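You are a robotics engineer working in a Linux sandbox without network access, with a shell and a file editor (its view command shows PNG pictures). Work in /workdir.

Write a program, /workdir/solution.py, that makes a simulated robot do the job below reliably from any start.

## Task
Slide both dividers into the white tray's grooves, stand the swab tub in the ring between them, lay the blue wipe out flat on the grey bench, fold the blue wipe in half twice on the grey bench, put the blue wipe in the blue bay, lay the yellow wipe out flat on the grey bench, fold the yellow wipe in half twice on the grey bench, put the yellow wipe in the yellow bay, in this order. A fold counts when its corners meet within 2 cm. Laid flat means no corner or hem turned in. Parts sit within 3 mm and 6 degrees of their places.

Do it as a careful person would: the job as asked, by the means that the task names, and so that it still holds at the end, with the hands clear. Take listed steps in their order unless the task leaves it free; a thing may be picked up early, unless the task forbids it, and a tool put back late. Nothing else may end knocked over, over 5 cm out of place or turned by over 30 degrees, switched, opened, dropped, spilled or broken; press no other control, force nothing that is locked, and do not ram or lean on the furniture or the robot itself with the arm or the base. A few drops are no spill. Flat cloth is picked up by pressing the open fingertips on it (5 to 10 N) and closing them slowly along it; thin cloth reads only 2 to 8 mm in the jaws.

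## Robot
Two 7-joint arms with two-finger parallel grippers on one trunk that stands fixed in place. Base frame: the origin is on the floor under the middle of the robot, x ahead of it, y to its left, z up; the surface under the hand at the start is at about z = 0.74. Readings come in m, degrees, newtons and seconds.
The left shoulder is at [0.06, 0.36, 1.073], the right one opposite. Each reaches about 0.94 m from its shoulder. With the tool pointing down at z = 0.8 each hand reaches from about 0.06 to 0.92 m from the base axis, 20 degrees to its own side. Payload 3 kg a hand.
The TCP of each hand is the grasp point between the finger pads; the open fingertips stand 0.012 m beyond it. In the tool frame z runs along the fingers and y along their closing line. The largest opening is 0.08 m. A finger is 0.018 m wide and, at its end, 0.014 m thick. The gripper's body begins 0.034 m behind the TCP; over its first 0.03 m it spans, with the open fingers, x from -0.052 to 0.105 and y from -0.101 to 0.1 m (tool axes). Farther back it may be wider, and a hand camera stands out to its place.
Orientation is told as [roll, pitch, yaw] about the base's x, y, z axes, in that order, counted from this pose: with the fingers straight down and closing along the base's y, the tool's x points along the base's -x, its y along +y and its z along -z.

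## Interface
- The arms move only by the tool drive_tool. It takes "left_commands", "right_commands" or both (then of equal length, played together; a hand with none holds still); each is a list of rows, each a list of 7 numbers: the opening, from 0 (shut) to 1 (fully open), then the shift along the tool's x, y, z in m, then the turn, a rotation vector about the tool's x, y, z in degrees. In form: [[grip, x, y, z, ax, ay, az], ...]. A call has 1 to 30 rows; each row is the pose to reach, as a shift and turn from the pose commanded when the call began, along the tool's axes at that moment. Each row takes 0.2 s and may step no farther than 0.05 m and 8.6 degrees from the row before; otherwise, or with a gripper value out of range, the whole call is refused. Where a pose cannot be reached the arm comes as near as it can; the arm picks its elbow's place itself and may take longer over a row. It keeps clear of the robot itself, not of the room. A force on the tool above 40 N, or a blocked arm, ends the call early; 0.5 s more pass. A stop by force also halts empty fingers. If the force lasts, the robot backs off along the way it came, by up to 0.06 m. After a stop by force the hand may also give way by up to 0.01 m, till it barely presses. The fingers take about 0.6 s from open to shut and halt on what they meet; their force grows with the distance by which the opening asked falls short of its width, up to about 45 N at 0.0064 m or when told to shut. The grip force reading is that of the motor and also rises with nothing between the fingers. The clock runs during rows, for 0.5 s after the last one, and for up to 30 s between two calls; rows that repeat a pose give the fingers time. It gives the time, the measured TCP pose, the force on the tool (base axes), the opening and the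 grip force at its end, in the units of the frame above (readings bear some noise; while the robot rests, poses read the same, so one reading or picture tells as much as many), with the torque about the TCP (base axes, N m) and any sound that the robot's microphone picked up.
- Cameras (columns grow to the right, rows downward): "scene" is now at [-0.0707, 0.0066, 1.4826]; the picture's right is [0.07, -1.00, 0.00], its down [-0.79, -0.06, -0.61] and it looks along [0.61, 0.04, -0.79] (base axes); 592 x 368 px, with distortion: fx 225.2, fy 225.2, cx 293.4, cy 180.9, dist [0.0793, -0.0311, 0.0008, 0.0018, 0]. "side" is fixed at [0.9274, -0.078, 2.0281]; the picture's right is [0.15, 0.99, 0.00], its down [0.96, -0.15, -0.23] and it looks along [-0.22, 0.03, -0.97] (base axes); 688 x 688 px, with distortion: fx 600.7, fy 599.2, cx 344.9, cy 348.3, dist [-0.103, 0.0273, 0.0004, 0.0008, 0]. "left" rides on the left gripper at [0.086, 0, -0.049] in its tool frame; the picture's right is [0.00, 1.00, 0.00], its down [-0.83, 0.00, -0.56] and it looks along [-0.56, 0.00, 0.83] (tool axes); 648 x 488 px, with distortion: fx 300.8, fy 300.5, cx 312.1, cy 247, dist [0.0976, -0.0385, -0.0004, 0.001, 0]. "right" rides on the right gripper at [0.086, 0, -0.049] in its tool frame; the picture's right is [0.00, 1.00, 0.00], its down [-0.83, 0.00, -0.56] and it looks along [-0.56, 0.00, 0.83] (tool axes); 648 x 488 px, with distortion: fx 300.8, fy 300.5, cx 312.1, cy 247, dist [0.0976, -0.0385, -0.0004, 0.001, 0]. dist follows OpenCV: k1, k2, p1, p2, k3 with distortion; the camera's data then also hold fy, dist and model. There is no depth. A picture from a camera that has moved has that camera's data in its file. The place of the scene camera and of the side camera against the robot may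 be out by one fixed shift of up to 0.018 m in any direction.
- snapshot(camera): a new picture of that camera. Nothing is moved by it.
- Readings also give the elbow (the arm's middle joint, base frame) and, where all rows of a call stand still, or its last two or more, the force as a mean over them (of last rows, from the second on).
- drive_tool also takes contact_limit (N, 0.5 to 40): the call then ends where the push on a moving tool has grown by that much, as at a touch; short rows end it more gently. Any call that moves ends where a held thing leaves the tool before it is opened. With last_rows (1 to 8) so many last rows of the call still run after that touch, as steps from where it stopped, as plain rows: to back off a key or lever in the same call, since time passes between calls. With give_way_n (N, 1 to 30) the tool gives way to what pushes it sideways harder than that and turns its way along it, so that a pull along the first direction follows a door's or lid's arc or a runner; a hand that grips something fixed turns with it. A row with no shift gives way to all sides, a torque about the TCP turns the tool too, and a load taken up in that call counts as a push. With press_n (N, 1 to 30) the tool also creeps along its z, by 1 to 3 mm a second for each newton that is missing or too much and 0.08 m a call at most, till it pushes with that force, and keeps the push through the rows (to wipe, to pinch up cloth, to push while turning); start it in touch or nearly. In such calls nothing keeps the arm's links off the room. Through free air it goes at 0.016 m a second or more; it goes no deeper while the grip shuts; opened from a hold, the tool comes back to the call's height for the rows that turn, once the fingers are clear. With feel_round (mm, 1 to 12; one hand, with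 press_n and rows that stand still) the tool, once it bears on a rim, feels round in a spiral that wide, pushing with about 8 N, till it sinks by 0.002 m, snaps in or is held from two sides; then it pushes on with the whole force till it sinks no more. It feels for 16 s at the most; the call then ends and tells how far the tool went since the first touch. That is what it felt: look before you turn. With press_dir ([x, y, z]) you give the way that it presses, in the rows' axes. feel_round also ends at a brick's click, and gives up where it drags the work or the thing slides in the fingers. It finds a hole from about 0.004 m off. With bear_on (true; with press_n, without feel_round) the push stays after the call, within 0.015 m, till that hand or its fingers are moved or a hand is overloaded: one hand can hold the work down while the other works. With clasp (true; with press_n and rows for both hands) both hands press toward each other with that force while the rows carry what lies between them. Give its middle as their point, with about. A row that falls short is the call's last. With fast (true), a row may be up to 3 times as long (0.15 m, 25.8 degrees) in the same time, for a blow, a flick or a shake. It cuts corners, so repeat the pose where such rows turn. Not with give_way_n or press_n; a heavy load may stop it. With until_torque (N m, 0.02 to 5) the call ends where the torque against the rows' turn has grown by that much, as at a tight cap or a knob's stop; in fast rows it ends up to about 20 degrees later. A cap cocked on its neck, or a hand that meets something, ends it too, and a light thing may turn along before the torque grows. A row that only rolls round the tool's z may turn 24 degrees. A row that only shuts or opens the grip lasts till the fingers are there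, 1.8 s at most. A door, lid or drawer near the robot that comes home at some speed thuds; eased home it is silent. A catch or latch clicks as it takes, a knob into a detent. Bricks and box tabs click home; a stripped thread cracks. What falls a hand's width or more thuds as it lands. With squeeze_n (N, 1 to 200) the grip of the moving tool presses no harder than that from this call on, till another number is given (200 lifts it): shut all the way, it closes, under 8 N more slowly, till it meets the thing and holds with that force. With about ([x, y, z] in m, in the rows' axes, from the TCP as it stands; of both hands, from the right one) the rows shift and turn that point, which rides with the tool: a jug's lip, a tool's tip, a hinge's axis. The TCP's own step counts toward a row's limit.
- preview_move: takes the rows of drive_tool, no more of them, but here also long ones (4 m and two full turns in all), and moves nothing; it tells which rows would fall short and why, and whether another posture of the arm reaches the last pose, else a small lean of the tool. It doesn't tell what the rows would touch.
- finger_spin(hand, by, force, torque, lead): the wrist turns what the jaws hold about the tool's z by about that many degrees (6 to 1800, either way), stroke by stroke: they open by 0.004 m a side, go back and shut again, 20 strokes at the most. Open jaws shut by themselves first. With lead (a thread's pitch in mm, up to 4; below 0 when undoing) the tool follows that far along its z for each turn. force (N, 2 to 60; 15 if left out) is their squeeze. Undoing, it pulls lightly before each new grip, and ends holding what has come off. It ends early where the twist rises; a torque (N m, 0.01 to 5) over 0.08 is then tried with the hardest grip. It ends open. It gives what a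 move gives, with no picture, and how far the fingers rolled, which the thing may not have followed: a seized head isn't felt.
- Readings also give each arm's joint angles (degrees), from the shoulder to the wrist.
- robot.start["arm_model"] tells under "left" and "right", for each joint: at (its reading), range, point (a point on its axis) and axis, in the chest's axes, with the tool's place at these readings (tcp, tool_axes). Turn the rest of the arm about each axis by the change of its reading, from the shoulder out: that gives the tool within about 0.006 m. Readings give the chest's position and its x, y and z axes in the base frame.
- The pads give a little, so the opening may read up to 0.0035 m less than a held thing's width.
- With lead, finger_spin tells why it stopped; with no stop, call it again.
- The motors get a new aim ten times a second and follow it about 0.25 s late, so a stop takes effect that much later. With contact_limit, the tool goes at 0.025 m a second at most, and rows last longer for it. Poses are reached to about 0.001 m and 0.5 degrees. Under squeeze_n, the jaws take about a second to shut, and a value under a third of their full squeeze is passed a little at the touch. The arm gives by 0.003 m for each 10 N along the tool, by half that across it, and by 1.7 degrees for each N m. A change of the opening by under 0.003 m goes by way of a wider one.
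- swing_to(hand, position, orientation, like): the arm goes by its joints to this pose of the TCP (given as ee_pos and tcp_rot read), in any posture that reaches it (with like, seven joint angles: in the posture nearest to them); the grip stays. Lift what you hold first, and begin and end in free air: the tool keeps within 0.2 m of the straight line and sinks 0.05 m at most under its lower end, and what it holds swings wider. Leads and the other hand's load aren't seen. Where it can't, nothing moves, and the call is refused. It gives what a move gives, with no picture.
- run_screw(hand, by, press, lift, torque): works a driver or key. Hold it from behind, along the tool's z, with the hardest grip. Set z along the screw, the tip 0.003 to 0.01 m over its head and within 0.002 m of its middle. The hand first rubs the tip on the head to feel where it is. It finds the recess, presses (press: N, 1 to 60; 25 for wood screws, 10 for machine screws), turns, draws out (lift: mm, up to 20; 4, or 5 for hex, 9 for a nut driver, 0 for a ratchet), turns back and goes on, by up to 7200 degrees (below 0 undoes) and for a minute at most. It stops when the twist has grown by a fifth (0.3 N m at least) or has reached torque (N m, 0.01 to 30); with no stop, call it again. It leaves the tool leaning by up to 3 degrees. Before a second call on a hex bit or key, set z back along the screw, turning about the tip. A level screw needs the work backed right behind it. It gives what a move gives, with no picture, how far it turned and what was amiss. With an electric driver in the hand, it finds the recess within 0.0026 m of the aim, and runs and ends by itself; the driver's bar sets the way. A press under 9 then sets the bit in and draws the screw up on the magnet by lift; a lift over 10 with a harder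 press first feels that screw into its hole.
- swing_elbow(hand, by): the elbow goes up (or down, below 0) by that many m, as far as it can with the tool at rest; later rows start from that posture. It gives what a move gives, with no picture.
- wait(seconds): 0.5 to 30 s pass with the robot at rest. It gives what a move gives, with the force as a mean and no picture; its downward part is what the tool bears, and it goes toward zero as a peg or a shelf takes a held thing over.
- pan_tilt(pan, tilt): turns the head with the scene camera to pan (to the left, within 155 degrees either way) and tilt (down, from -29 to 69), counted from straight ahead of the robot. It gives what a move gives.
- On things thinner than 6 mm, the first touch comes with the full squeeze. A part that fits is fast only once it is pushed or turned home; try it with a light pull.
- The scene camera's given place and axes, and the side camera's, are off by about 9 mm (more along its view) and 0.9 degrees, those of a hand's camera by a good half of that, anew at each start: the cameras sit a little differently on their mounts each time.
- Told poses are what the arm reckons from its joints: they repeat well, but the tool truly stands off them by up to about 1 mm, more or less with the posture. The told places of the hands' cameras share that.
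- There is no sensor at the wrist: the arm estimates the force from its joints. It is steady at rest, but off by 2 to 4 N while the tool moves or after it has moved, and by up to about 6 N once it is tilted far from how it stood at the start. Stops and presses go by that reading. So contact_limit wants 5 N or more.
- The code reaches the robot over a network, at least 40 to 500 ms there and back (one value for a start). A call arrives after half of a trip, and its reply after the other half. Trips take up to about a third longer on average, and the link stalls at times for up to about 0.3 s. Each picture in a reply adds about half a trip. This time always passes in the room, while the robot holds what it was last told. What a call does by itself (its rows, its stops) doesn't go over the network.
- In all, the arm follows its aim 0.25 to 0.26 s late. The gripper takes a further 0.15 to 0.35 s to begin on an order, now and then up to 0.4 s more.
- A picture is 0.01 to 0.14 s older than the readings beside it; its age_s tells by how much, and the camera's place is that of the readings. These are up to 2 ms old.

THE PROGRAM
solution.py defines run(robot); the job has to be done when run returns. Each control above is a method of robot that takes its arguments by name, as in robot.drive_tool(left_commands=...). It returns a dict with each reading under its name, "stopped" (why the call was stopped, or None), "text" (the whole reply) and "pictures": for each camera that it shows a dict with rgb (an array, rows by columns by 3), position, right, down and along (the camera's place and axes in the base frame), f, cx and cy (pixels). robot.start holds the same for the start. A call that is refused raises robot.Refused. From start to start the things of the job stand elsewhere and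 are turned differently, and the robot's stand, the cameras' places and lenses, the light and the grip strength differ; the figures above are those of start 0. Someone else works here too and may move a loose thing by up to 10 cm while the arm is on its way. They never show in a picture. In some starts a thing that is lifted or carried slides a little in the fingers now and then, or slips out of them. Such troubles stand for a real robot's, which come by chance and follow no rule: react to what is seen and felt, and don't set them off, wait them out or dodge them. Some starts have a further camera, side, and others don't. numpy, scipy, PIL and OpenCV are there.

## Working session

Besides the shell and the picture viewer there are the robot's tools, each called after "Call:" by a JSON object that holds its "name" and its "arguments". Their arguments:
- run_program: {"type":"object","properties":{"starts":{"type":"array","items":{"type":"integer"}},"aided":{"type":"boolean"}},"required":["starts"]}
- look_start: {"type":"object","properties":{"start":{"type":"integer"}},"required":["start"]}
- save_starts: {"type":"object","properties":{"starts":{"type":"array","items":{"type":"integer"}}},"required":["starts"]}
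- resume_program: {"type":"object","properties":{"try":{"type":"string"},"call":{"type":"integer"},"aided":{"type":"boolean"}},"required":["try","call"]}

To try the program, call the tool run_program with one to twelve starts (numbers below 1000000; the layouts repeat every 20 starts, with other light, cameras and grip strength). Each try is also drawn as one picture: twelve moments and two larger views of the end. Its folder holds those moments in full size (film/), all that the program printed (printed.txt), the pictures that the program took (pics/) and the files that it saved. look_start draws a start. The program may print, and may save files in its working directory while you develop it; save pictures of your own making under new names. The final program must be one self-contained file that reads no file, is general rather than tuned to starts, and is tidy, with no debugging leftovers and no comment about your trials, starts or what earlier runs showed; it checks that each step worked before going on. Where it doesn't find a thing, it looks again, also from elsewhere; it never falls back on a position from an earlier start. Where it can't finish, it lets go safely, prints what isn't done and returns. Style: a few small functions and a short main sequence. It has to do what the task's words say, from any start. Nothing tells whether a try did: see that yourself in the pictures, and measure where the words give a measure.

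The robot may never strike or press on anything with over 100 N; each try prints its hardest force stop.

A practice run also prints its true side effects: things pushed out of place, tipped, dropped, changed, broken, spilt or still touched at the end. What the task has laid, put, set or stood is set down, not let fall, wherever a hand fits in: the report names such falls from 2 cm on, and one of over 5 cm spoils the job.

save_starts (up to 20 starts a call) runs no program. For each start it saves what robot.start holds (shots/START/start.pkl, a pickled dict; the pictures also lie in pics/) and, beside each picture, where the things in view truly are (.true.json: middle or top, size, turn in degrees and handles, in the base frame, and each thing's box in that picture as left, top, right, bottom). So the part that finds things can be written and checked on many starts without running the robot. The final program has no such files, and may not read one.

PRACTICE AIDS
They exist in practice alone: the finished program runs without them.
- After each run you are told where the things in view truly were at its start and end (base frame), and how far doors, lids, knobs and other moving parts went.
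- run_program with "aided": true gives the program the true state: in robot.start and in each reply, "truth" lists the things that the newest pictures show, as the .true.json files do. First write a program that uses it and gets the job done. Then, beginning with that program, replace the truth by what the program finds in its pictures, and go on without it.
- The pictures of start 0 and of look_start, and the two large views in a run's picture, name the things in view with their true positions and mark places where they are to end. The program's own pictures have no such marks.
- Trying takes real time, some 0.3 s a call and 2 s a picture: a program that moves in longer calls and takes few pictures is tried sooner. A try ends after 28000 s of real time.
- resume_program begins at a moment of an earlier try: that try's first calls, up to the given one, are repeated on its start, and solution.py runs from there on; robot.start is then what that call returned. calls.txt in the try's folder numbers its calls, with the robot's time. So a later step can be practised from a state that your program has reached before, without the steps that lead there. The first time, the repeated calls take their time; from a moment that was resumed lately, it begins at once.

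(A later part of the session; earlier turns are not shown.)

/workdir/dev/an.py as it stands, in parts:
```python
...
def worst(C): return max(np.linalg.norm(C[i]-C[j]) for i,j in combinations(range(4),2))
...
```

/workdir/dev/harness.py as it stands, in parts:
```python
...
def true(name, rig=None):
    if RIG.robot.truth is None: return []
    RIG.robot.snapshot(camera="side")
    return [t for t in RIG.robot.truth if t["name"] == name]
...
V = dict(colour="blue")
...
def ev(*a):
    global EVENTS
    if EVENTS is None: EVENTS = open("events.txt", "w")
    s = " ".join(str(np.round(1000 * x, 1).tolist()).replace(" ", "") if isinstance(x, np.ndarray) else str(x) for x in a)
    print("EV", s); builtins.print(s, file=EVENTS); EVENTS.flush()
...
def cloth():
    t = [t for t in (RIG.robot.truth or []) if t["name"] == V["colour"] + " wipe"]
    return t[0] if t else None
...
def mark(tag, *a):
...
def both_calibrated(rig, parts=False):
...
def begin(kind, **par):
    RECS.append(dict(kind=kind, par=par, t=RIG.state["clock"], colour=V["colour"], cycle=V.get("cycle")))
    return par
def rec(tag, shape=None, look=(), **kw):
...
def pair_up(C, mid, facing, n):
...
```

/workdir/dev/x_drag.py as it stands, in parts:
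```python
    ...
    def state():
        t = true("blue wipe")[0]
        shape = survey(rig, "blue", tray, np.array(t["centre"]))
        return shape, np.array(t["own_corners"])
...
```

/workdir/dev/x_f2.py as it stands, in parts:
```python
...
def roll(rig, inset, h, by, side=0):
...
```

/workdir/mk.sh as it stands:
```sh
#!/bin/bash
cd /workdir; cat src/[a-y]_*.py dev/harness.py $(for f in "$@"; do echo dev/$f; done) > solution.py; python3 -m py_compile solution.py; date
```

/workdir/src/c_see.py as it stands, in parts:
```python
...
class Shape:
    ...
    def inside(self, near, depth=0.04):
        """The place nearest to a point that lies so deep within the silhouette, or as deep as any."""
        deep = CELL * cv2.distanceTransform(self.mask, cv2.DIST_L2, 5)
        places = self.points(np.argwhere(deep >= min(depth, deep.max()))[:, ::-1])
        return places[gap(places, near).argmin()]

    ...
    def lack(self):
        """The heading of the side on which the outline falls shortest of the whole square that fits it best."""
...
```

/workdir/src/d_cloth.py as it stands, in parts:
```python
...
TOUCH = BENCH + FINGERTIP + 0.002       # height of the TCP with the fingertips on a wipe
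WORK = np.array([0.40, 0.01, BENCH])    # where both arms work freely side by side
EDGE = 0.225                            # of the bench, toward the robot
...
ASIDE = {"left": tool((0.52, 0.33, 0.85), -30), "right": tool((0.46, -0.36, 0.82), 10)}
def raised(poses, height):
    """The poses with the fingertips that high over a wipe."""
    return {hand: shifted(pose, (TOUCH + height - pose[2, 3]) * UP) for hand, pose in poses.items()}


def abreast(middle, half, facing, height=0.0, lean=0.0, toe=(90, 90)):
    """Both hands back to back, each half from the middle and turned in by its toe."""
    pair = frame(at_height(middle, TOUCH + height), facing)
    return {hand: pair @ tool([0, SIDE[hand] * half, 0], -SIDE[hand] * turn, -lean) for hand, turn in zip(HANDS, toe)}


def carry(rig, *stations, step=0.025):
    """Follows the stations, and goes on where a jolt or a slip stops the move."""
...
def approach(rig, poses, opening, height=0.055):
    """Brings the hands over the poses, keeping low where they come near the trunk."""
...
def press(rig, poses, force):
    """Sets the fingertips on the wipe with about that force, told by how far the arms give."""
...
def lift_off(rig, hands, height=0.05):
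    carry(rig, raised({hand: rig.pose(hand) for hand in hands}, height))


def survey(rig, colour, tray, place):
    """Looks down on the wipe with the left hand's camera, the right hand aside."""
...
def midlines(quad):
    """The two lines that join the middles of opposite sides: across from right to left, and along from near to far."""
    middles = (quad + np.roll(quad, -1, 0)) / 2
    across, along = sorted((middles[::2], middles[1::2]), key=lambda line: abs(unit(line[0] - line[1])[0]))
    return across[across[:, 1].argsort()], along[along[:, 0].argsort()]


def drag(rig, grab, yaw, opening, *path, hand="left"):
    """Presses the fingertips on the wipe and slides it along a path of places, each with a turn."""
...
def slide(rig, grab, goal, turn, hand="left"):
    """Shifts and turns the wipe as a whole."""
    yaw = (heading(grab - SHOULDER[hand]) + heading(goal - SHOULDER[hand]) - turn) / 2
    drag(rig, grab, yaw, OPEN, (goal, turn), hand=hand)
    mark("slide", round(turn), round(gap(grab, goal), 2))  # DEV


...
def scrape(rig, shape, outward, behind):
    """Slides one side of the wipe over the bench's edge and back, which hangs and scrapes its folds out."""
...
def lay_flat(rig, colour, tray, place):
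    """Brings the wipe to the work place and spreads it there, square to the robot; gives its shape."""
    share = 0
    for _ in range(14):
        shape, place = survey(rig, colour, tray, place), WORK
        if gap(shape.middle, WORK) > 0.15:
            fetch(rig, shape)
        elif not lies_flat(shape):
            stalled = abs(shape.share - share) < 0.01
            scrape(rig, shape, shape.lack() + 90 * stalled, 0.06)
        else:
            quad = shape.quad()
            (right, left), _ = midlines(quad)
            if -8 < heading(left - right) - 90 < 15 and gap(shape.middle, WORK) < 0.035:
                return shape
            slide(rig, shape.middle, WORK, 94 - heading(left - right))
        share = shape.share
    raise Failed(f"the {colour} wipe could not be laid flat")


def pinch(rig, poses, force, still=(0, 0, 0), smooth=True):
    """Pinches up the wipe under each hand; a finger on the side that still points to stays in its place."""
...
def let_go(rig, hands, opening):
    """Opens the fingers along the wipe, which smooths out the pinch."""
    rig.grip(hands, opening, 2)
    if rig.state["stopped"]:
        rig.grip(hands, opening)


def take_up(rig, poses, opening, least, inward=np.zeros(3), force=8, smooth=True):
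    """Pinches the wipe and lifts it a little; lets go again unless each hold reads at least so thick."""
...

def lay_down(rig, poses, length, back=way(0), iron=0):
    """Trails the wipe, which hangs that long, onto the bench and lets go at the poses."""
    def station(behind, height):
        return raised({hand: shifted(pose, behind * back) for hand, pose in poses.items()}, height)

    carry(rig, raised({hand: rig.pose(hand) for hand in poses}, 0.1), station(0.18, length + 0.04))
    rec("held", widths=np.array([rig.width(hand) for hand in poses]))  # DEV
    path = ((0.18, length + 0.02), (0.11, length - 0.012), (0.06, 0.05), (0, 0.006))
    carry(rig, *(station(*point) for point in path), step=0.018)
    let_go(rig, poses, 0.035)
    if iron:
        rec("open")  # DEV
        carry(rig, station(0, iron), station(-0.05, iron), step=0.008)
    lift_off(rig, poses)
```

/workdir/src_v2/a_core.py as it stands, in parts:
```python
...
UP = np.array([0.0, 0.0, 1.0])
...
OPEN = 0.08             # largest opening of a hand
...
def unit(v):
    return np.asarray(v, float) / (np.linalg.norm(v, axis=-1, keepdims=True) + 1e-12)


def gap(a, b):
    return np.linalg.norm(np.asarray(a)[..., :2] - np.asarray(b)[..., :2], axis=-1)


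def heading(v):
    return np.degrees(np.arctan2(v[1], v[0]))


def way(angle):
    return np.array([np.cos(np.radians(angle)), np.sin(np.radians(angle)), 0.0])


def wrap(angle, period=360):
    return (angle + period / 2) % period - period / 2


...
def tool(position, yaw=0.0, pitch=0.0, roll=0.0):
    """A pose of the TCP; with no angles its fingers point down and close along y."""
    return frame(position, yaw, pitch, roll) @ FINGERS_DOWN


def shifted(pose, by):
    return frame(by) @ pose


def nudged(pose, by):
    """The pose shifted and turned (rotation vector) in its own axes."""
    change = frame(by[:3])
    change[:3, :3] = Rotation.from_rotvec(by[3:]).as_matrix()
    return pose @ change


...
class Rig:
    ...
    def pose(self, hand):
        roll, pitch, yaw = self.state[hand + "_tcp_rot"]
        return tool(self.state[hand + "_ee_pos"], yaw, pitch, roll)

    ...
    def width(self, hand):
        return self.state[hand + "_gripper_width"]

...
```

```bash
cd /workdir && python3 - <<'E'
s=open('src/d_cloth.py').read()
s=s[:s.index('def lay_down(')]+'''def tilted(pose, toward, angle):
    """The pose with the fingers swung by an angle toward a level direction."""
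    return nudged(pose, np.r_[0, 0, 0, np.radians(angle) * np.cross(toward, UP) @ pose[:3, :3]])


def lay_down(rig, poses, length, back=way(0), tilt=0, end=0.006, iron=0.003):
    """Trails the wipe, which hangs that long, onto the bench and lets go at the poses."""
    def station(behind, height, angle=tilt):
        return raised({hand: shifted(tilted(pose, back, angle), behind * back) for hand, pose in poses.items()}, height)

    carry(rig, raised({hand: rig.pose(hand) for hand in poses}, 0.1), station(0.17, length + 0.05, 0))
    rec("held", widths=np.array([rig.width(hand) for hand in poses]))  # DEV
    if tilt:
        carry(rig, station(0.17, length + 0.035, 1.4 * tilt))
        rec("tilted")  # DEV
    path = ((0.17, length + 0.02, 1.4 * tilt), (0.11, length - 0.012, 1.4 * tilt), (0.06, 0.05, 1.4 * tilt), (0, end))
    carry(rig, *(station(*point) for point in path), step=0.018)
    let_go(rig, poses, 0.035)
    rec("open")  # DEV
    carry(rig, station(0, iron), station(-0.04, iron), station(-0.04, iron + 0.02, 0), station(-0.02, 0.06, 0), step=0.01)


def shake_out(rig, grab):
    """Lifts the wipe by its top layer, so that its folds fall open, and trails it down again."""
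    poses = {"left": tool(grab, -45)}
    if take_up(rig, poses, 0.03, 0.001):
        path = ((0.5, 0.14), (0.56, 0.3), (0.52, 0.22), (0.42, 0.1), (0.33, 0.03), (0.3, 0.006))
        carry(rig, *({"left": tool((x, WORK[1], TOUCH + height), -90)} for x, height in path))
        let_go(rig, poses, 0.04)
        lift_off(rig, poses, 0.06)
    mark("shake")  # DEV
'''
s=s.replace('''            stalled = abs(shape.share - share) < 0.01
            scrape(rig, shape, shape.lack() + 90 * stalled, 0.06)
''','''            stalled = abs(shape.share - share) < 0.015
            if stalled and shape.share < 0.6:
                shake_out(rig, shape.inside(shape.middle + way(90 * attempt + 45), 0.02))
            else:
                scrape(rig, shape, shape.lack() + 90 * stalled, 0.06)
''').replace('''    for _ in range(14):
        shape, place''','''    for attempt in range(16):
        shape, place''')
open('src/d_cloth.py','w').write(s)
E
cat > dev/x_b1.py <<'E'

def pick(*a):
    return a[RNG.integers(len(a))]

def fold_once(rig, colour, tray, shape):
    p = begin("F1", op=pick(0.028, 0.034), tilt=pick(0, 15))
    (right, left), _ = midlines(shape.quad())
    middle, facing, half = (left + right) / 2, heading(left - right) - 90, gap(left, right) / 2 - 0.022
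    middle = middle - 0.0015 * way(0)
    pair_up(rec("pre", shape, mid=middle, facing=facing), middle, facing, 1)
    V["pics"] = 0
    if not take_up(rig, abreast(middle, half, facing), p["op"], 0.0015):
        return None
    lay_down(rig, abreast(WORK - [0.04, 0, 0], half, 0), 0.1, tilt=p["tilt"], end=0.008 if p["tilt"] else 0.006, iron=0.008 if p["tilt"] else 0.003)
    shape = survey(rig, colour, tray, WORK)
    C = rec("post", shape)
    return shape if V["pairs"] and max(np.linalg.norm(C[i] - C[j]) for i, j in V["pairs"]) < 0.016 else None

def done(rig, colour, tray, limit):
    shape = survey(rig, colour, tray, WORK)
    return shape if worst(rec("post", shape)) < limit else None

def fold_again(rig, colour, tray, shape):
    p = begin("F2", op=pick(0.066, 0.074), force=pick(6, 10), end=pick(0.016, 0.03))
    for _ in range(3):
        across, along = sorted(midlines(shape.quad()), key=lambda line: gap(*line))
        right, left = across[across[:, 1].argsort()]
        middle, facing = (left + right) / 2, heading(left - right) - 90
        if -8 < facing < 15 and gap(middle, WORK) < 0.04:
            break
        slide(rig, middle, WORK, 4 - facing if abs(facing) < 60 else wrap(4 - facing + 90, 180) - 90)
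        shape = survey(rig, colour, tray, WORK)
    half = max(gap(left, right) / 2 - 0.017, 0.046)
    middle = middle - 0.001 * way(0)
    pair_up(rec("pre", shape, mid=middle, facing=facing), middle, facing, 2)
    approach(rig, abreast(middle, half + 0.04, facing, lean=9), p["op"])
    V["pics"] = 1
    ok = take_up(rig, abreast(middle, half, facing, lean=9), p["op"], 0.0027, force=p["force"])
    if ok:
        lay_down(rig, abreast(WORK - [0.03, 0, 0], half, 0, lean=9), 0.09, tilt=25, end=p["end"], iron=p["end"])
    carry(rig, abreast(WORK, half + 0.05, 0, 0.06, 9))
    return done(rig, colour, tray, 0.04) if ok else None

def open_first(shape):
    C = rec("pre", shape)
    quad = shape.quad()
    return np.roll(quad, -gap(quad, np.median(C, 0)).argmin(), 0)

def edge_of(quad, side):
    a, b = quad[list({"far": (0, 1), "hem": (0, 3), "spine": (3, 2), "double": (1, 2)}[side])]
    inward = np.cross(UP, unit(a - b)); inward *= np.sign(inward @ (quad.mean(0) - a))
    return (a + b) / 2, unit(a - b), inward

def dab(rig, colour, tray, shape):
    p = begin("dab", depth=pick(0.004, 0.012))
    mid, along, inward = edge_of(open_first(shape), "spine")
    poses = {"right": tool(mid + p["depth"] * inward, 47 + wrap(heading(inward) - 47, 180))}
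    approach(rig, {"right": shifted(poses["right"], 0.025 * inward)}, 0.066, 0.045)
    press(rig, poses, 8)
    lift_off(rig, poses)
    return done(rig, colour, tray, 0.04)

def comb(rig, colour, tray, shape, side):
    p = begin("comb", side=side)
    mid, along, inward = edge_of(open_first(shape), side)
    turn = wrap(180 - heading(inward))
    if not -100 < turn < 30:
        slide(rig, shape.middle, WORK, wrap(turn + 45))
        shape = survey(rig, colour, tray, WORK)
        mid, along, inward = edge_of(open_first(shape), side)
        turn = wrap(180 - heading(inward))
    drag(rig, mid + 0.014 * inward, -turn, 0.07, ((0.38, 0.01), turn), ((EDGE + 0.035, 0.01), turn), ((0.45, 0.01), turn), hand="right")
    return done(rig, colour, tray, 0.04)

def hop(rig, colour, tray, shape):
    side = pick("spine", "double", "corner", "corner")
    p = begin("hop", side=side, depth=pick(0.018, 0.026))
    quad = open_first(shape)
    approach(rig, {"left": ASIDE["left"]}, OPEN, 0.1)
    if side == "corner":
        inward = unit(quad[0] - quad[2])
        yaw = 47 + wrap(heading(inward) - 47, 180)
        poses, opening, final = {"right": tool(quad[2] + p["depth"] * inward, yaw)}, OPEN, 0
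    else:
        mid, along, inward = edge_of(quad, side)
        yaw = 47 + wrap(heading(inward) + 90 - 47, 180)
        opening, final = p["depth"] + 0.02, 90
        poses = {"right": tilted(tool(mid + (p["depth"] - opening / 2) * inward, yaw), inward, 6)}
    back = way(heading(inward) + final - yaw)
    approach(rig, poses, opening)
    widths = pinch(rig, poses, 7)
    rec("shut", widths=widths, look=["right"])
    carry(rig, *(raised({"right": shifted(poses["right"], x * inward)}, h) for x, h in ((0.012, 0.04), (0.07, 0.1))), step=0.015)
    lay_down(rig, {"right": tool([0.37 if back[0] > 0 else 0.51, 0.05, 0], final)}, 0.135 if side == "corner" else 0.105, back, 20, 0.016, 0.016)
    return done(rig, colour, tray, 0.025)

def experiment(rig):
    global RNG
    RNG = np.random.default_rng(int(np.asarray(rig.robot.start["pictures"]["scene"]["rgb"]).sum()) + 1)
    tray = both_calibrated(rig)
    colour = V["colour"] = "yellow"
    place = np.array(true(colour + " wipe")[0]["centre"])
    for V["cycle"] in range(20):
        if rig.state["clock"] > LIMIT - 150: break
        ev("CYCLE")
        begin("flat")
        if V["cycle"]:
            shape = survey(rig, colour, tray, WORK)
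            V["pics"] = 0
            shake_out(rig, shape.inside(np.array(cloth()["own_corners"])[V["pairs"][0][0] if V["pairs"] else 0], 0.022))
        shape = lay_flat(rig, colour, tray, place); place = WORK
        rec("post", shape)
        combs = [lambda *a, s=s: comb(*a, s) for s in pick(("double",), ("spine",), ("double", "spine"))]
        for step in (fold_once, fold_again, dab, *combs, hop, hop):
            shape = step(rig, colour, tray, shape)
            if shape is None or rig.state["clock"] > LIMIT: break
LIMIT = 800
E
./mk.sh x_b1.py
```

```text
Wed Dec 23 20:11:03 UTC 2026
```

Call:
{"name": "run_program", "arguments": {"starts": [60,61,62,63,64,65,66,67,68,69,72,74], "aided": true}}

```text
start 60: the program ran to its end; ended at 723 s after 347 calls; force stops 0; side effects: none; picture: runs/034_start60/film.png
truly, at the start (base frame, m): red divider middle [0.792, -0.352, 0.774], turned -83.0 degrees; red divider middle [0.836, -0.346, 0.774], turned -83.0 degrees; swab tub middle [0.794, -0.056, 0.785], turned -125.0 degrees; blue wipe middle [0.674, 0.419, 0.758], its own corners [[0.61, 0.477, 0.741], [0.615, 0.39, 0.741], [0.664, 0.314, 0.741], [0.759, 0.481, 0.745]], 32% lying open; grey bench top [0.62, 0.052, 0.74], turned -90.0 degrees; blue bay top [0.64, -0.187, 0.744], turned 180.0 degrees; yellow wipe middle [0.702, 0.123, 0.755], its own corners [[0.743, 0.062, 0.741], [0.78, 0.173, 0.764], [0.65, 0.233, 0.741], [0.632, 0.016, 0.745]], 43% lying open; yellow bay top [0.64, -0.409, 0.744], turned 180.0 degrees; white tray middle [0.64, -0.298, 0.762], turned 180.0 degrees; black slotted rest middle [0.814, -0.349, 0.75], turned -83.0 degrees
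truly, at the end (base frame, m): red divider middle [0.792, -0.352, 0.774], turned -83.0 degrees; red divider middle [0.836, -0.346, 0.774], turned -83.0 degrees; swab tub middle [0.794, -0.056, 0.785], turned -125.0 degrees; blue wipe middle [0.674, 0.419, 0.758], its own corners [[0.61, 0.477, 0.741], [0.615, 0.39, 0.741], [0.664, 0.314, 0.741], [0.759, 0.481, 0.745]], 32% lying open; grey bench top [0.62, 0.052, 0.74], turned -90.0 degrees; blue bay top [0.64, -0.187, 0.744], turned 180.0 degrees; yellow wipe middle [0.395, 0.014, 0.742], its own corners [[0.272, -0.102, 0.75], [0.515, -0.111, 0.741], [0.516, 0.136, 0.741], [0.273, 0.134, 0.744]], 97% lying open; yellow bay top [0.64, -0.409, 0.744], turned 180.0 degrees; white tray middle [0.64, -0.298, 0.762], turned 180.0 degrees; black slotted rest middle [0.814, -0.349, 0.75], turned -83.0 degrees
on.py", line 763, in lay_flat
    raise Failed(f"the {colour} wipe could not be laid flat")
<run_path>.Failed: the yellow wipe could not be laid flat

real 1262 elbows [0.3981, -0.37]

start 61: the program ran to its end; ended at 953 s after 509 calls; force stops 0; side effects: none; picture: runs/034_start61/film.png
truly, at the start (base frame, m): red divider middle [0.843, -0.231, 0.774], turned -113.0 degrees; red divider middle [0.883, -0.248, 0.774], turned -113.0 degrees; swab tub middle [0.779, -0.055, 0.785], turned -73.0 degrees; blue wipe middle [0.677, 0.401, 0.758], its own corners [[0.597, 0.415, 0.741], [0.633, 0.354, 0.741], [0.696, 0.306, 0.741], [0.733, 0.494, 0.746]], 33% lying open; grey bench top [0.62, 0.052, 0.74], turned -90.0 degrees; blue bay top [0.64, -0.187, 0.744], turned 180.0 degrees; yellow wipe middle [0.753, 0.086, 0.755], its own corners [[0.783, 0.037, 0.743], [0.818, 0.166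, 0.741], [0.717, 0.175, 0.741], [0.715, -0.03, 0.746]], 39% lying open; yellow bay top [0.64, -0.409, 0.744], turned 180.0 degrees; white tray middle [0.64, -0.298, 0.762], turned 180.0 degrees
truly, at the end (base frame, m): red divider middle [0.843, -0.231, 0.774], turned -113.0 degrees; red divider middle [0.883, -0.248, 0.774], turned -113.0 degrees; swab tub middle [0.779, -0.055, 0.785], turned -73.0 degrees; blue wipe middle [0.677, 0.401, 0.758], its own corners [[0.597, 0.415, 0.741], [0.633, 0.354, 0.741], [0.696, 0.306, 0.741], [0.733, 0.494, 0.746]], 33% lying open; grey bench top [0.62, 0.052, 0.74], turned -90.0 degrees; blue bay top [0.64, -0.187, 0.744], turned 180.0 degrees; yellow wipe middle [0.412, 0.018, 0.745], its own corners [[0.433, -0.045, 0.742], [0.547, -0.072, 0.741], [0.309, -0.081, 0.751], [0.313, 0.155, 0.752]], 62% lying open; yellow bay top [0.64, -0.409, 0.744], turned 180.0 degrees; white tray middle [0.64, -0.298, 0.762], turned 180.0 degrees; black slotted rest middle [0.863, -0.239, 0.75], turned -113.0 degrees
on.py", line 763, in lay_flat
    raise Failed(f"the {colour} wipe could not be laid flat")
<run_path>.Failed: the yellow wipe could not be laid flat

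real 1568 elbows [0.3969, -0.368]

start 62: the program ran to its end; ended at 938 s after 472 calls; force stops 2, the hardest at 40 N; side effects: none; picture: runs/034_start62/film.png
truly, at the start (base frame, m): red divider middle [0.787, -0.265, 0.774], turned -75.0 degrees; red divider middle [0.83, -0.254, 0.774], turned -75.0 degrees; swab tub middle [0.857, -0.039, 0.785], turned -138.0 degrees; blue wipe middle [0.616, 0.391, 0.757], its own corners [[0.575, 0.424, 0.741], [0.547, 0.365, 0.759], [0.615, 0.264, 0.741], [0.724, 0.431, 0.746]], 37% lying open; grey bench top [0.62, 0.052, 0.74], turned -90.0 degrees; blue bay top [0.64, -0.187, 0.744], turned 180.0 degrees; yellow wipe middle [0.771, 0.077, 0.754], its own corners [[0.806, 0.043, 0.742], [0.837, 0.151, 0.751], [0.709, 0.172, 0.741], [0.714, -0.045, 0.744]], 46% lying open; yellow bay top [0.64, -0.409, 0.744], turned 180.0 degrees; white tray middle [0.64, -0.298, 0.762], turned 180.0 degrees; black slotted rest middle [0.809, -0.259, 0.75], turned -75.0 degrees
truly, at the end (base frame, m): red divider middle [0.787, -0.265, 0.774], turned -75.0 degrees; red divider middle [0.83, -0.254, 0.774], turned -75.0 degrees; swab tub middle [0.857, -0.039, 0.785], turned -138.0 degrees; blue wipe middle [0.616, 0.391, 0.757], its own corners [[0.575, 0.424, 0.741], [0.547, 0.365, 0.759], [0.615, 0.264, 0.741], [0.724, 0.431, 0.746]], 37% lying open; grey bench top [0.62, 0.052, 0.74], turned -90.0 degrees; blue bay top [0.64, -0.187, 0.744], turned 180.0 degrees; yellow wipe middle [0.447, 0.005, 0.749], its own corners [[0.54, -0.109, 0.742], [0.42, 0.043, 0.741], [0.329, 0.084, 0.741], [0.43, -0.039, 0.76]], 33% lying open; yellow bay top [0.64, -0.409, 0.744], turned 180.0 degrees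; white tray middle [0.64, -0.298, 0.762], turned 180.0 degrees; black slotted rest middle [0.809, -0.259, 0.75], turned -75.0 degrees
on.py", line 763, in lay_flat
    raise Failed(f"the {colour} wipe could not be laid flat")
<run_path>.Failed: the yellow wipe could not be laid flat

real 1702 elbows [0.396, -0.4091]

start 63: the program ran to its end; ended at 700 s after 420 calls; force stops 2, the hardest at 40 N; side effects: none; picture: runs/034_start63/film.png
truly, at the start (base frame, m): red divider middle [0.795, -0.312, 0.774], turned -96.0 degrees; red divider middle [0.838, -0.316, 0.774], turned -96.0 degrees; swab tub middle [0.788, -0.166, 0.785], turned 70.0 degrees; blue wipe middle [0.693, 0.393, 0.76], its own corners [[0.632, 0.452, 0.741], [0.615, 0.366, 0.741], [0.679, 0.309, 0.741], [0.775, 0.453, 0.745]], 32% lying open; grey bench top [0.62, 0.052, 0.74], turned -90.0 degrees; blue bay top [0.64, -0.187, 0.744], turned 180.0 degrees; yellow wipe middle [0.723, 0.1, 0.756], its own corners [[0.755, 0.063, 0.741], [0.803, 0.145, 0.779], [0.685, 0.211, 0.741], [0.63, 0.009, 0.743]], 42% lying open; yellow bay top [0.64, -0.409, 0.744], turned 180.0 degrees; white tray middle [0.64, -0.298, 0.762], turned 180.0 degrees; black slotted rest middle [0.816, -0.314, 0.75], turned -96.0 degrees
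truly, at the end (base frame, m): red divider middle [0.795, -0.312, 0.774], turned -96.0 degrees; red divider middle [0.838, -0.316, 0.774], turned -96.0 degrees; swab tub middle [0.788, -0.166, 0.785], turned 70.0 degrees; blue wipe middle [0.693, 0.393, 0.76], its own corners [[0.632, 0.452, 0.741], [0.615, 0.366, 0.741], [0.679, 0.309, 0.741], [0.775, 0.453, 0.745]], 32% lying open; grey bench top [0.62, 0.052, 0.74], turned -90.0 degrees; blue bay top [0.64, -0.187, 0.744], turned 180.0 degrees; yellow wipe middle [0.46, 0.058, 0.75], its own corners [[0.384, 0.03, 0.741], [0.382, 0.08, 0.753], [0.391, 0.068, 0.741], [0.384, 0.057, 0.751]], 25% lying open; yellow bay top [0.64, -0.409, 0.744], turned 180.0 degrees; white tray middle [0.64, -0.298, 0.762], turned 180.0 degrees; black slotted rest middle [0.816, -0.314, 0.75], turned -96.0 degrees
real 1336 elbows [0.4059, -0.446]

start 64: the program ran to its end; ended at 830 s after 437 calls; force stops 2, the hardest at 40 N; side effects: none; picture: runs/034_start64/film.png
truly, at the start (base frame, m): red divider middle [0.839, -0.273, 0.774], turned -86.0 degrees; red divider middle [0.883, -0.27, 0.774], turned -86.0 degrees; swab tub middle [0.773, -0.015, 0.785], turned -66.0 degrees; blue wipe middle [0.641, 0.398, 0.76], its own corners [[0.567, 0.417, 0.742], [0.586, 0.33, 0.741], [0.659, 0.294, 0.741], [0.713, 0.483, 0.745]], 36% lying open; grey bench top [0.62, 0.052, 0.74], turned -90.0 degrees; blue bay top [0.64, -0.187, 0.744], turned 180.0 degrees; yellow wipe middle [0.701, 0.117, 0.753], its own corners [[0.721, 0.088, 0.747], [0.755, 0.193, 0.742], [0.653, 0.213, 0.741], [0.648, -0.001, 0.743]], 42% lying open; yellow bay top [0.64, -0.409, 0.744], turned 180.0 degrees; white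 tray middle [0.64, -0.298, 0.762], turned 180.0 degrees
truly, at the end (base frame, m): red divider middle [0.839, -0.273, 0.774], turned -86.0 degrees; red divider middle [0.883, -0.27, 0.774], turned -86.0 degrees; swab tub middle [0.773, -0.015, 0.785], turned -66.0 degrees; blue wipe middle [0.641, 0.398, 0.76], its own corners [[0.567, 0.417, 0.742], [0.586, 0.33, 0.741], [0.659, 0.294, 0.741], [0.713, 0.483, 0.745]], 36% lying open; grey bench top [0.62, 0.052, 0.74], turned -90.0 degrees; blue bay top [0.64, -0.187, 0.744], turned 180.0 degrees; yellow wipe middle [0.457, 0.06, 0.752], its own corners [[0.376, 0.056, 0.741], [0.383, 0.064, 0.741], [0.412, 0.049, 0.741], [0.379, 0.041, 0.75]], 24% lying open; yellow bay top [0.64, -0.409, 0.744], turned 180.0 degrees; white tray middle [0.64, -0.298, 0.762], turned 180.0 degrees; black slotted rest middle [0.861, -0.272, 0.75], turned -86.0 degrees
real 1522 elbows [0.395, -0.4531]

start 65: the program ran to its end; ended at 603 s after 333 calls; force stops 0; side effects: none; picture: runs/034_start65/film.png
truly, at the start (base frame, m): red divider middle [0.778, -0.306, 0.774], turned -83.0 degrees; red divider middle [0.821, -0.3, 0.774], turned -83.0 degrees; swab tub middle [0.869, -0.039, 0.785], turned -48.0 degrees; blue wipe middle [0.634, 0.424, 0.758], its own corners [[0.59, 0.472, 0.741], [0.557, 0.397, 0.741], [0.609, 0.329, 0.741], [0.739, 0.453, 0.745]], 35% lying open; grey bench top [0.62, 0.052, 0.74], turned -90.0 degrees; blue bay top [0.64, -0.187, 0.744], turned 180.0 degrees; yellow wipe middle [0.716, 0.098, 0.755], its own corners [[0.749, 0.073, 0.745], [0.762, 0.186, 0.769], [0.677, 0.193, 0.741], [0.667, -0.021, 0.743]], 40% lying open; yellow bay top [0.64, -0.409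, 0.744], turned 180.0 degrees; white tray middle [0.64, -0.298, 0.762], turned 180.0 degrees; black slotted rest middle [0.799, -0.303, 0.75], turned -83.0 degrees
truly, at the end (base frame, m): red divider middle [0.778, -0.306, 0.774], turned -83.0 degrees; red divider middle [0.821, -0.3, 0.774], turned -83.0 degrees; swab tub middle [0.869, -0.039, 0.785], turned -48.0 degrees; blue wipe middle [0.634, 0.424, 0.758], its own corners [[0.59, 0.472, 0.741], [0.557, 0.397, 0.741], [0.609, 0.329, 0.741], [0.739, 0.453, 0.745]], 35% lying open; grey bench top [0.62, 0.052, 0.74], turned -90.0 degrees; blue bay top [0.64, -0.187, 0.744], turned 180.0 degrees; yellow wipe middle [0.404, 0.014, 0.742], its own corners [[0.29, 0.147, 0.743], [0.293, -0.094, 0.741], [0.534, -0.096, 0.744], [0.383, -0.008, 0.741]], 80% lying open; yellow bay top [0.64, -0.409, 0.744], turned 180.0 degrees; white tray middle [0.64, -0.298, 0.762], turned 180.0 degrees; black slotted rest middle [0.799, -0.303, 0.75], turned -83.0 degrees
on.py", line 763, in lay_flat
    raise Failed(f"the {colour} wipe could not be laid flat")
<run_path>.Failed: the yellow wipe could not be laid flat

real 1088 elbows [0.3988, -0.3701]

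start 66: the program ran to its end; ended at 743 s after 431 calls; force stops 3, the hardest at 40 N; side effects: none; picture: runs/034_start66/film.png
truly, at the start (base frame, m): red divider middle [0.793, -0.316, 0.774], turned -111.0 degrees; red divider middle [0.834, -0.332, 0.774], turned -111.0 degrees; swab tub middle [0.868, -0.104, 0.785], turned -23.0 degrees; blue wipe middle [0.686, 0.41, 0.756], its own corners [[0.635, 0.464, 0.741], [0.609, 0.399, 0.741], [0.679, 0.289, 0.742], [0.781, 0.454, 0.745]], 35% lying open; grey bench top [0.62, 0.052, 0.74], turned -90.0 degrees; blue bay top [0.64, -0.187, 0.744], turned 180.0 degrees; yellow wipe middle [0.79, 0.094, 0.756], its own corners [[0.83, 0.068, 0.741], [0.836, 0.187, 0.741], [0.764, 0.176, 0.745], [0.741, -0.019, 0.745]], 37% lying open; yellow bay top [0.64, -0.409, 0.744], turned 180.0 degrees; white tray middle [0.64, -0.298, 0.762], turned 180.0 degrees
truly, at the end (base frame, m): red divider middle [0.793, -0.316, 0.774], turned -111.0 degrees; red divider middle [0.834, -0.332, 0.774], turned -111.0 degrees; swab tub middle [0.868, -0.104, 0.785], turned -23.0 degrees; blue wipe middle [0.686, 0.41, 0.756], its own corners [[0.635, 0.464, 0.741], [0.609, 0.399, 0.741], [0.679, 0.289, 0.742], [0.781, 0.454, 0.745]], 35% lying open; grey bench top [0.62, 0.052, 0.74], turned -90.0 degrees; blue bay top [0.64, -0.187, 0.744], turned 180.0 degrees; yellow wipe middle [0.446, 0.056, 0.747], its own corners [[0.379, 0.047, 0.741], [0.406, -0.015, 0.746], [0.407, -0.004, 0.741], [0.377, 0.016, 0.743]], 29% lying open; yellow bay top [0.64, -0.409, 0.744], turned 180.0 degrees; white tray middle [0.64, -0.298, 0.762], turned 180.0 degrees; black slotted rest middle [0.813, -0.324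, 0.75], turned -111.0 degrees
real 1446 elbows [0.3981, -0.45]

start 67: the program ran to its end; ended at 738 s after 451 calls; force stops 0; side effects: none; picture: runs/034_start67/film.png
truly, at the start (base frame, m): red divider middle [0.805, -0.308, 0.774], turned -111.0 degrees; red divider middle [0.846, -0.324, 0.774], turned -111.0 degrees; swab tub middle [0.833, -0.005, 0.785], turned -55.0 degrees; blue wipe middle [0.664, 0.406, 0.757], its own corners [[0.613, 0.418, 0.741], [0.618, 0.336, 0.745], [0.721, 0.307, 0.744], [0.718, 0.497, 0.746]], 37% lying open; grey bench top [0.62, 0.052, 0.74], turned -90.0 degrees; blue bay top [0.64, -0.187, 0.744], turned 180.0 degrees; yellow wipe middle [0.735, 0.11, 0.755], its own corners [[0.754, 0.07, 0.741], [0.819, 0.146, 0.769], [0.664, 0.217, 0.741], [0.672, 0.008, 0.744]], 40% lying open; yellow bay top [0.64, -0.409, 0.744], turned 180.0 degrees; white tray middle [0.64, -0.298, 0.762], turned 180.0 degrees; black slotted rest middle [0.826, -0.316, 0.75], turned -111.0 degrees
truly, at the end (base frame, m): red divider middle [0.805, -0.308, 0.774], turned -111.0 degrees; red divider middle [0.846, -0.324, 0.774], turned -111.0 degrees; swab tub middle [0.833, -0.005, 0.785], turned -55.0 degrees; blue wipe middle [0.664, 0.406, 0.757], its own corners [[0.613, 0.418, 0.741], [0.618, 0.336, 0.745], [0.721, 0.307, 0.744], [0.718, 0.497, 0.746]], 37% lying open; grey bench top [0.62, 0.052, 0.74], turned -90.0 degrees; blue bay top [0.64, -0.187, 0.744], turned 180.0 degrees; yellow wipe middle [0.415, 0.009, 0.745], its own corners [[0.472, 0.134, 0.75], [0.466, -0.106, 0.757], [0.47, -0.116, 0.745], [0.469, 0.125, 0.748]], 50% lying open; yellow bay top [0.64, -0.409, 0.744], turned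 180.0 degrees; white tray middle [0.64, -0.298, 0.762], turned 180.0 degrees; black slotted rest middle [0.826, -0.316, 0.75], turned -111.0 degrees
real 1279 elbows [0.3969, -0.3687]

start 68: the program ran to its end; ended at 1015 s after 507 calls; force stops 2, the hardest at 40 N; side effects: none; picture: runs/034_start68/film.png
truly, at the start (base frame, m): red divider middle [0.791, -0.253, 0.774], turned -87.0 degrees; red divider middle [0.835, -0.251, 0.774], turned -87.0 degrees; swab tub middle [0.765, 0.014, 0.785], turned -134.0 degrees; blue wipe middle [0.636, 0.381, 0.758], its own corners [[0.57, 0.433, 0.741], [0.545, 0.347, 0.741], [0.638, 0.279, 0.741], [0.719, 0.454, 0.745]], 35% lying open; grey bench top [0.62, 0.052, 0.74], turned -90.0 degrees; blue bay top [0.64, -0.187, 0.744], turned 180.0 degrees; yellow wipe middle [0.729, 0.118, 0.755], its own corners [[0.767, 0.065, 0.741], [0.823, 0.164, 0.753], [0.689, 0.229, 0.741], [0.659, 0.021, 0.742]], 41% lying open; yellow bay top [0.64, -0.409, 0.744], turned 180.0 degrees; white tray middle [0.64, -0.298, 0.762], turned 180.0 degrees; black slotted rest middle [0.813, -0.252, 0.75], turned -87.0 degrees
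truly, at the end (base frame, m): red divider middle [0.791, -0.253, 0.774], turned -87.0 degrees; red divider middle [0.835, -0.251, 0.774], turned -87.0 degrees; swab tub middle [0.765, 0.014, 0.785], turned -134.0 degrees; blue wipe middle [0.636, 0.381, 0.758], its own corners [[0.57, 0.433, 0.741], [0.545, 0.347, 0.741], [0.638, 0.279, 0.741], [0.719, 0.454, 0.745]], 35% lying open; grey bench top [0.62, 0.052, 0.74], turned -90.0 degrees; blue bay top [0.64, -0.187, 0.744], turned 180.0 degrees; yellow wipe middle [0.401, 0.008, 0.742], its own corners [[0.521, -0.115, 0.745], [0.523, 0.125, 0.741], [0.279, 0.131, 0.744], [0.285, -0.099, 0.749]], 97% lying open; yellow bay top [0.64, -0.409, 0.744], turned 180.0 degrees; white tray middle [0.64, -0.298, 0.762], turned 180.0 degrees; black slotted rest middle [0.813, -0.252, 0.75], turned -87.0 degrees
on.py", line 763, in lay_flat
    raise Failed(f"the {colour} wipe could not be laid flat")
<run_path>.Failed: the yellow wipe could not be laid flat

real 1866 elbows [0.3891, -0.4531]

start 69: the program ran to its end; ended at 608 s after 361 calls; force stops 1, the hardest at 40 N; side effects: none; picture: runs/034_start69/film.png
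truly, at the start (base frame, m): red divider middle [0.812, -0.229, 0.774], turned -108.0 degrees; red divider middle [0.854, -0.242, 0.774], turned -108.0 degrees; swab tub middle [0.752, -0.049, 0.785], turned 128.0 degrees; blue wipe middle [0.724, 0.392, 0.759], its own corners [[0.656, 0.408, 0.741], [0.681, 0.324, 0.741], [0.761, 0.298, 0.741], [0.77, 0.486, 0.745]], 33% lying open; grey bench top [0.62, 0.052, 0.74], turned -90.0 degrees; blue bay top [0.64, -0.187, 0.744], turned 180.0 degrees; yellow wipe middle [0.74, 0.113, 0.754], its own corners [[0.76, 0.07, 0.744], [0.802, 0.183, 0.76], [0.705, 0.212, 0.741], [0.695, 0.004, 0.747]], 38% lying open; yellow bay top [0.64, -0.409, 0.744], turned 180.0 degrees; white tray middle [0.64, -0.298, 0.762], turned 180.0 degrees; black slotted rest middle [0.833, -0.235, 0.75], turned -108.0 degrees
truly, at the end (base frame, m): red divider middle [0.812, -0.229, 0.774], turned -108.0 degrees; red divider middle [0.854, -0.242, 0.774], turned -108.0 degrees; swab tub middle [0.752, -0.049, 0.785], turned 128.0 degrees; blue wipe middle [0.724, 0.392, 0.759], its own corners [[0.656, 0.408, 0.741], [0.681, 0.324, 0.741], [0.761, 0.298, 0.741], [0.77, 0.486, 0.745]], 33% lying open; grey bench top [0.62, 0.052, 0.74], turned -90.0 degrees; blue bay top [0.64, -0.187, 0.744], turned 180.0 degrees; yellow wipe middle [0.406, 0.015, 0.744], its own corners [[0.262, 0.094, 0.748], [0.434, 0.065, 0.741], [0.474, -0.129, 0.75], [0.428, 0.049, 0.741]], 47% lying open; yellow bay top [0.64, -0.409, 0.744], turned 180.0 degrees; white tray middle [0.64, -0.298, 0.762], turned 180.0 degrees; black slotted rest middle [0.833, -0.235, 0.75], turned -108.0 degrees
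on.py", line 763, in lay_flat
    raise Failed(f"the {colour} wipe could not be laid flat")
<run_path>.Failed: the yellow wipe could not be laid flat

real 1247 elbows [0.3689, -0.4501]

start 72: the program ran to its end; ended at 622 s after 314 calls; force stops 2, the hardest at 40 N; side effects: none; picture: runs/034_start72/film.png
truly, at the start (base frame, m): red divider middle [0.8, -0.335, 0.774], turned -89.0 degrees; red divider middle [0.844, -0.334, 0.774], turned -89.0 degrees; swab tub middle [0.89, -0.102, 0.785], turned 155.0 degrees; blue wipe middle [0.629, 0.415, 0.758], its own corners [[0.563, 0.418, 0.741], [0.585, 0.337, 0.741], [0.665, 0.319, 0.741], [0.689, 0.509, 0.746]], 36% lying open; grey bench top [0.62, 0.052, 0.74], turned -90.0 degrees; blue bay top [0.64, -0.187, 0.744], turned 180.0 degrees; yellow wipe middle [0.722, 0.076, 0.755], its own corners [[0.782, 0.025, 0.744], [0.783, 0.16, 0.756], [0.674, 0.155, 0.741], [0.692, -0.044, 0.745]], 39% lying open; yellow bay top [0.64, -0.409, 0.744], turned 180.0 degrees; white tray middle [0.64, -0.298, 0.762], turned 180.0 degrees; black slotted rest middle [0.822, -0.335, 0.75], turned -89.0 degrees
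truly, at the end (base frame, m): red divider middle [0.8, -0.335, 0.774], turned -89.0 degrees; red divider middle [0.844, -0.334, 0.774], turned -89.0 degrees; swab tub middle [0.89, -0.102, 0.785], turned 155.0 degrees; blue wipe middle [0.629, 0.415, 0.758], its own corners [[0.563, 0.418, 0.741], [0.585, 0.337, 0.741], [0.665, 0.319, 0.741], [0.689, 0.509, 0.746]], 36% lying open; grey bench top [0.62, 0.052, 0.74], turned -90.0 degrees; blue bay top [0.64, -0.187, 0.744], turned 180.0 degrees; yellow wipe middle [0.397, 0.019, 0.743], its own corners [[0.262, -0.061, 0.741], [0.319, -0.052, 0.743], [0.539, 0.05, 0.741], [0.509, -0.063, 0.741]], 60% lying open; yellow bay top [0.64, -0.409, 0.744], turned 180.0 degrees; white tray middle [0.64, -0.298, 0.762], turned 180.0 degrees; black slotted rest middle [0.822, -0.335, 0.75], turned -89.0 degrees
on.py", line 763, in lay_flat
    raise Failed(f"the {colour} wipe could not be laid flat")
<run_path>.Failed: the yellow wipe could not be laid flat

real 1134 elbows [0.5181, -0.4529]

start 74: the program ran to its end; ended at 808 s after 426 calls; force stops 7, the hardest at 50 N; side effects: none; picture: runs/034_start74/film.png
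truly, at the start (base frame, m): red divider middle [0.842, -0.238, 0.774], turned -85.0 degrees; red divider middle [0.886, -0.234, 0.774], turned -85.0 degrees; swab tub middle [0.733, -0.033, 0.785], turned 53.0 degrees; blue wipe middle [0.656, 0.395, 0.759], its own corners [[0.615, 0.438, 0.741], [0.584, 0.361, 0.741], [0.618, 0.308, 0.742], [0.753, 0.426, 0.746]], 33% lying open; grey bench top [0.62, 0.052, 0.74], turned -90.0 degrees; blue bay top [0.64, -0.187, 0.744], turned 180.0 degrees; yellow wipe middle [0.76, 0.085, 0.755], its own corners [[0.804, 0.049, 0.741], [0.815, 0.171, 0.746], [0.677, 0.15, 0.741], [0.748, -0.018, 0.755]], 38% lying open; yellow bay top [0.64, -0.409, 0.744], turned 180.0 degrees; white tray middle [0.64, -0.298, 0.762], turned 180.0 degrees; black slotted rest middle [0.864, -0.236, 0.75], turned -85.0 degrees
truly, at the end (base frame, m): red divider middle [0.842, -0.238, 0.774], turned -85.0 degrees; red divider middle [0.886, -0.234, 0.774], turned -85.0 degrees; swab tub middle [0.341, -0.2, 0.785], turned 31.0 degrees; blue wipe middle [0.656, 0.395, 0.759], its own corners [[0.615, 0.438, 0.741], [0.584, 0.361, 0.741], [0.618, 0.308, 0.742], [0.753, 0.426, 0.746]], 33% lying open; grey bench top [0.62, 0.052, 0.74], turned -90.0 degrees; blue bay top [0.64, -0.187, 0.744], turned 180.0 degrees; yellow wipe middle [0.398, 0.018, 0.742], its own corners [[0.287, 0.151, 0.741], [0.506, 0.107, 0.764], [0.504, -0.117, 0.743], [0.266, -0.089, 0.741]], 96% lying open; yellow bay top [0.64, -0.409, 0.744], turned 180.0 degrees; white tray middle [0.64, -0.298, 0.762], turned 180.0 degrees; black slotted rest middle [0.864, -0.236, 0.75], turned -85.0 degrees
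on.py", line 763, in lay_flat
    raise Failed(f"the {colour} wipe could not be laid flat")
<run_path>.Failed: the yellow wipe could not be laid flat

real 1442 elbows [0.408, -0.4531]
```

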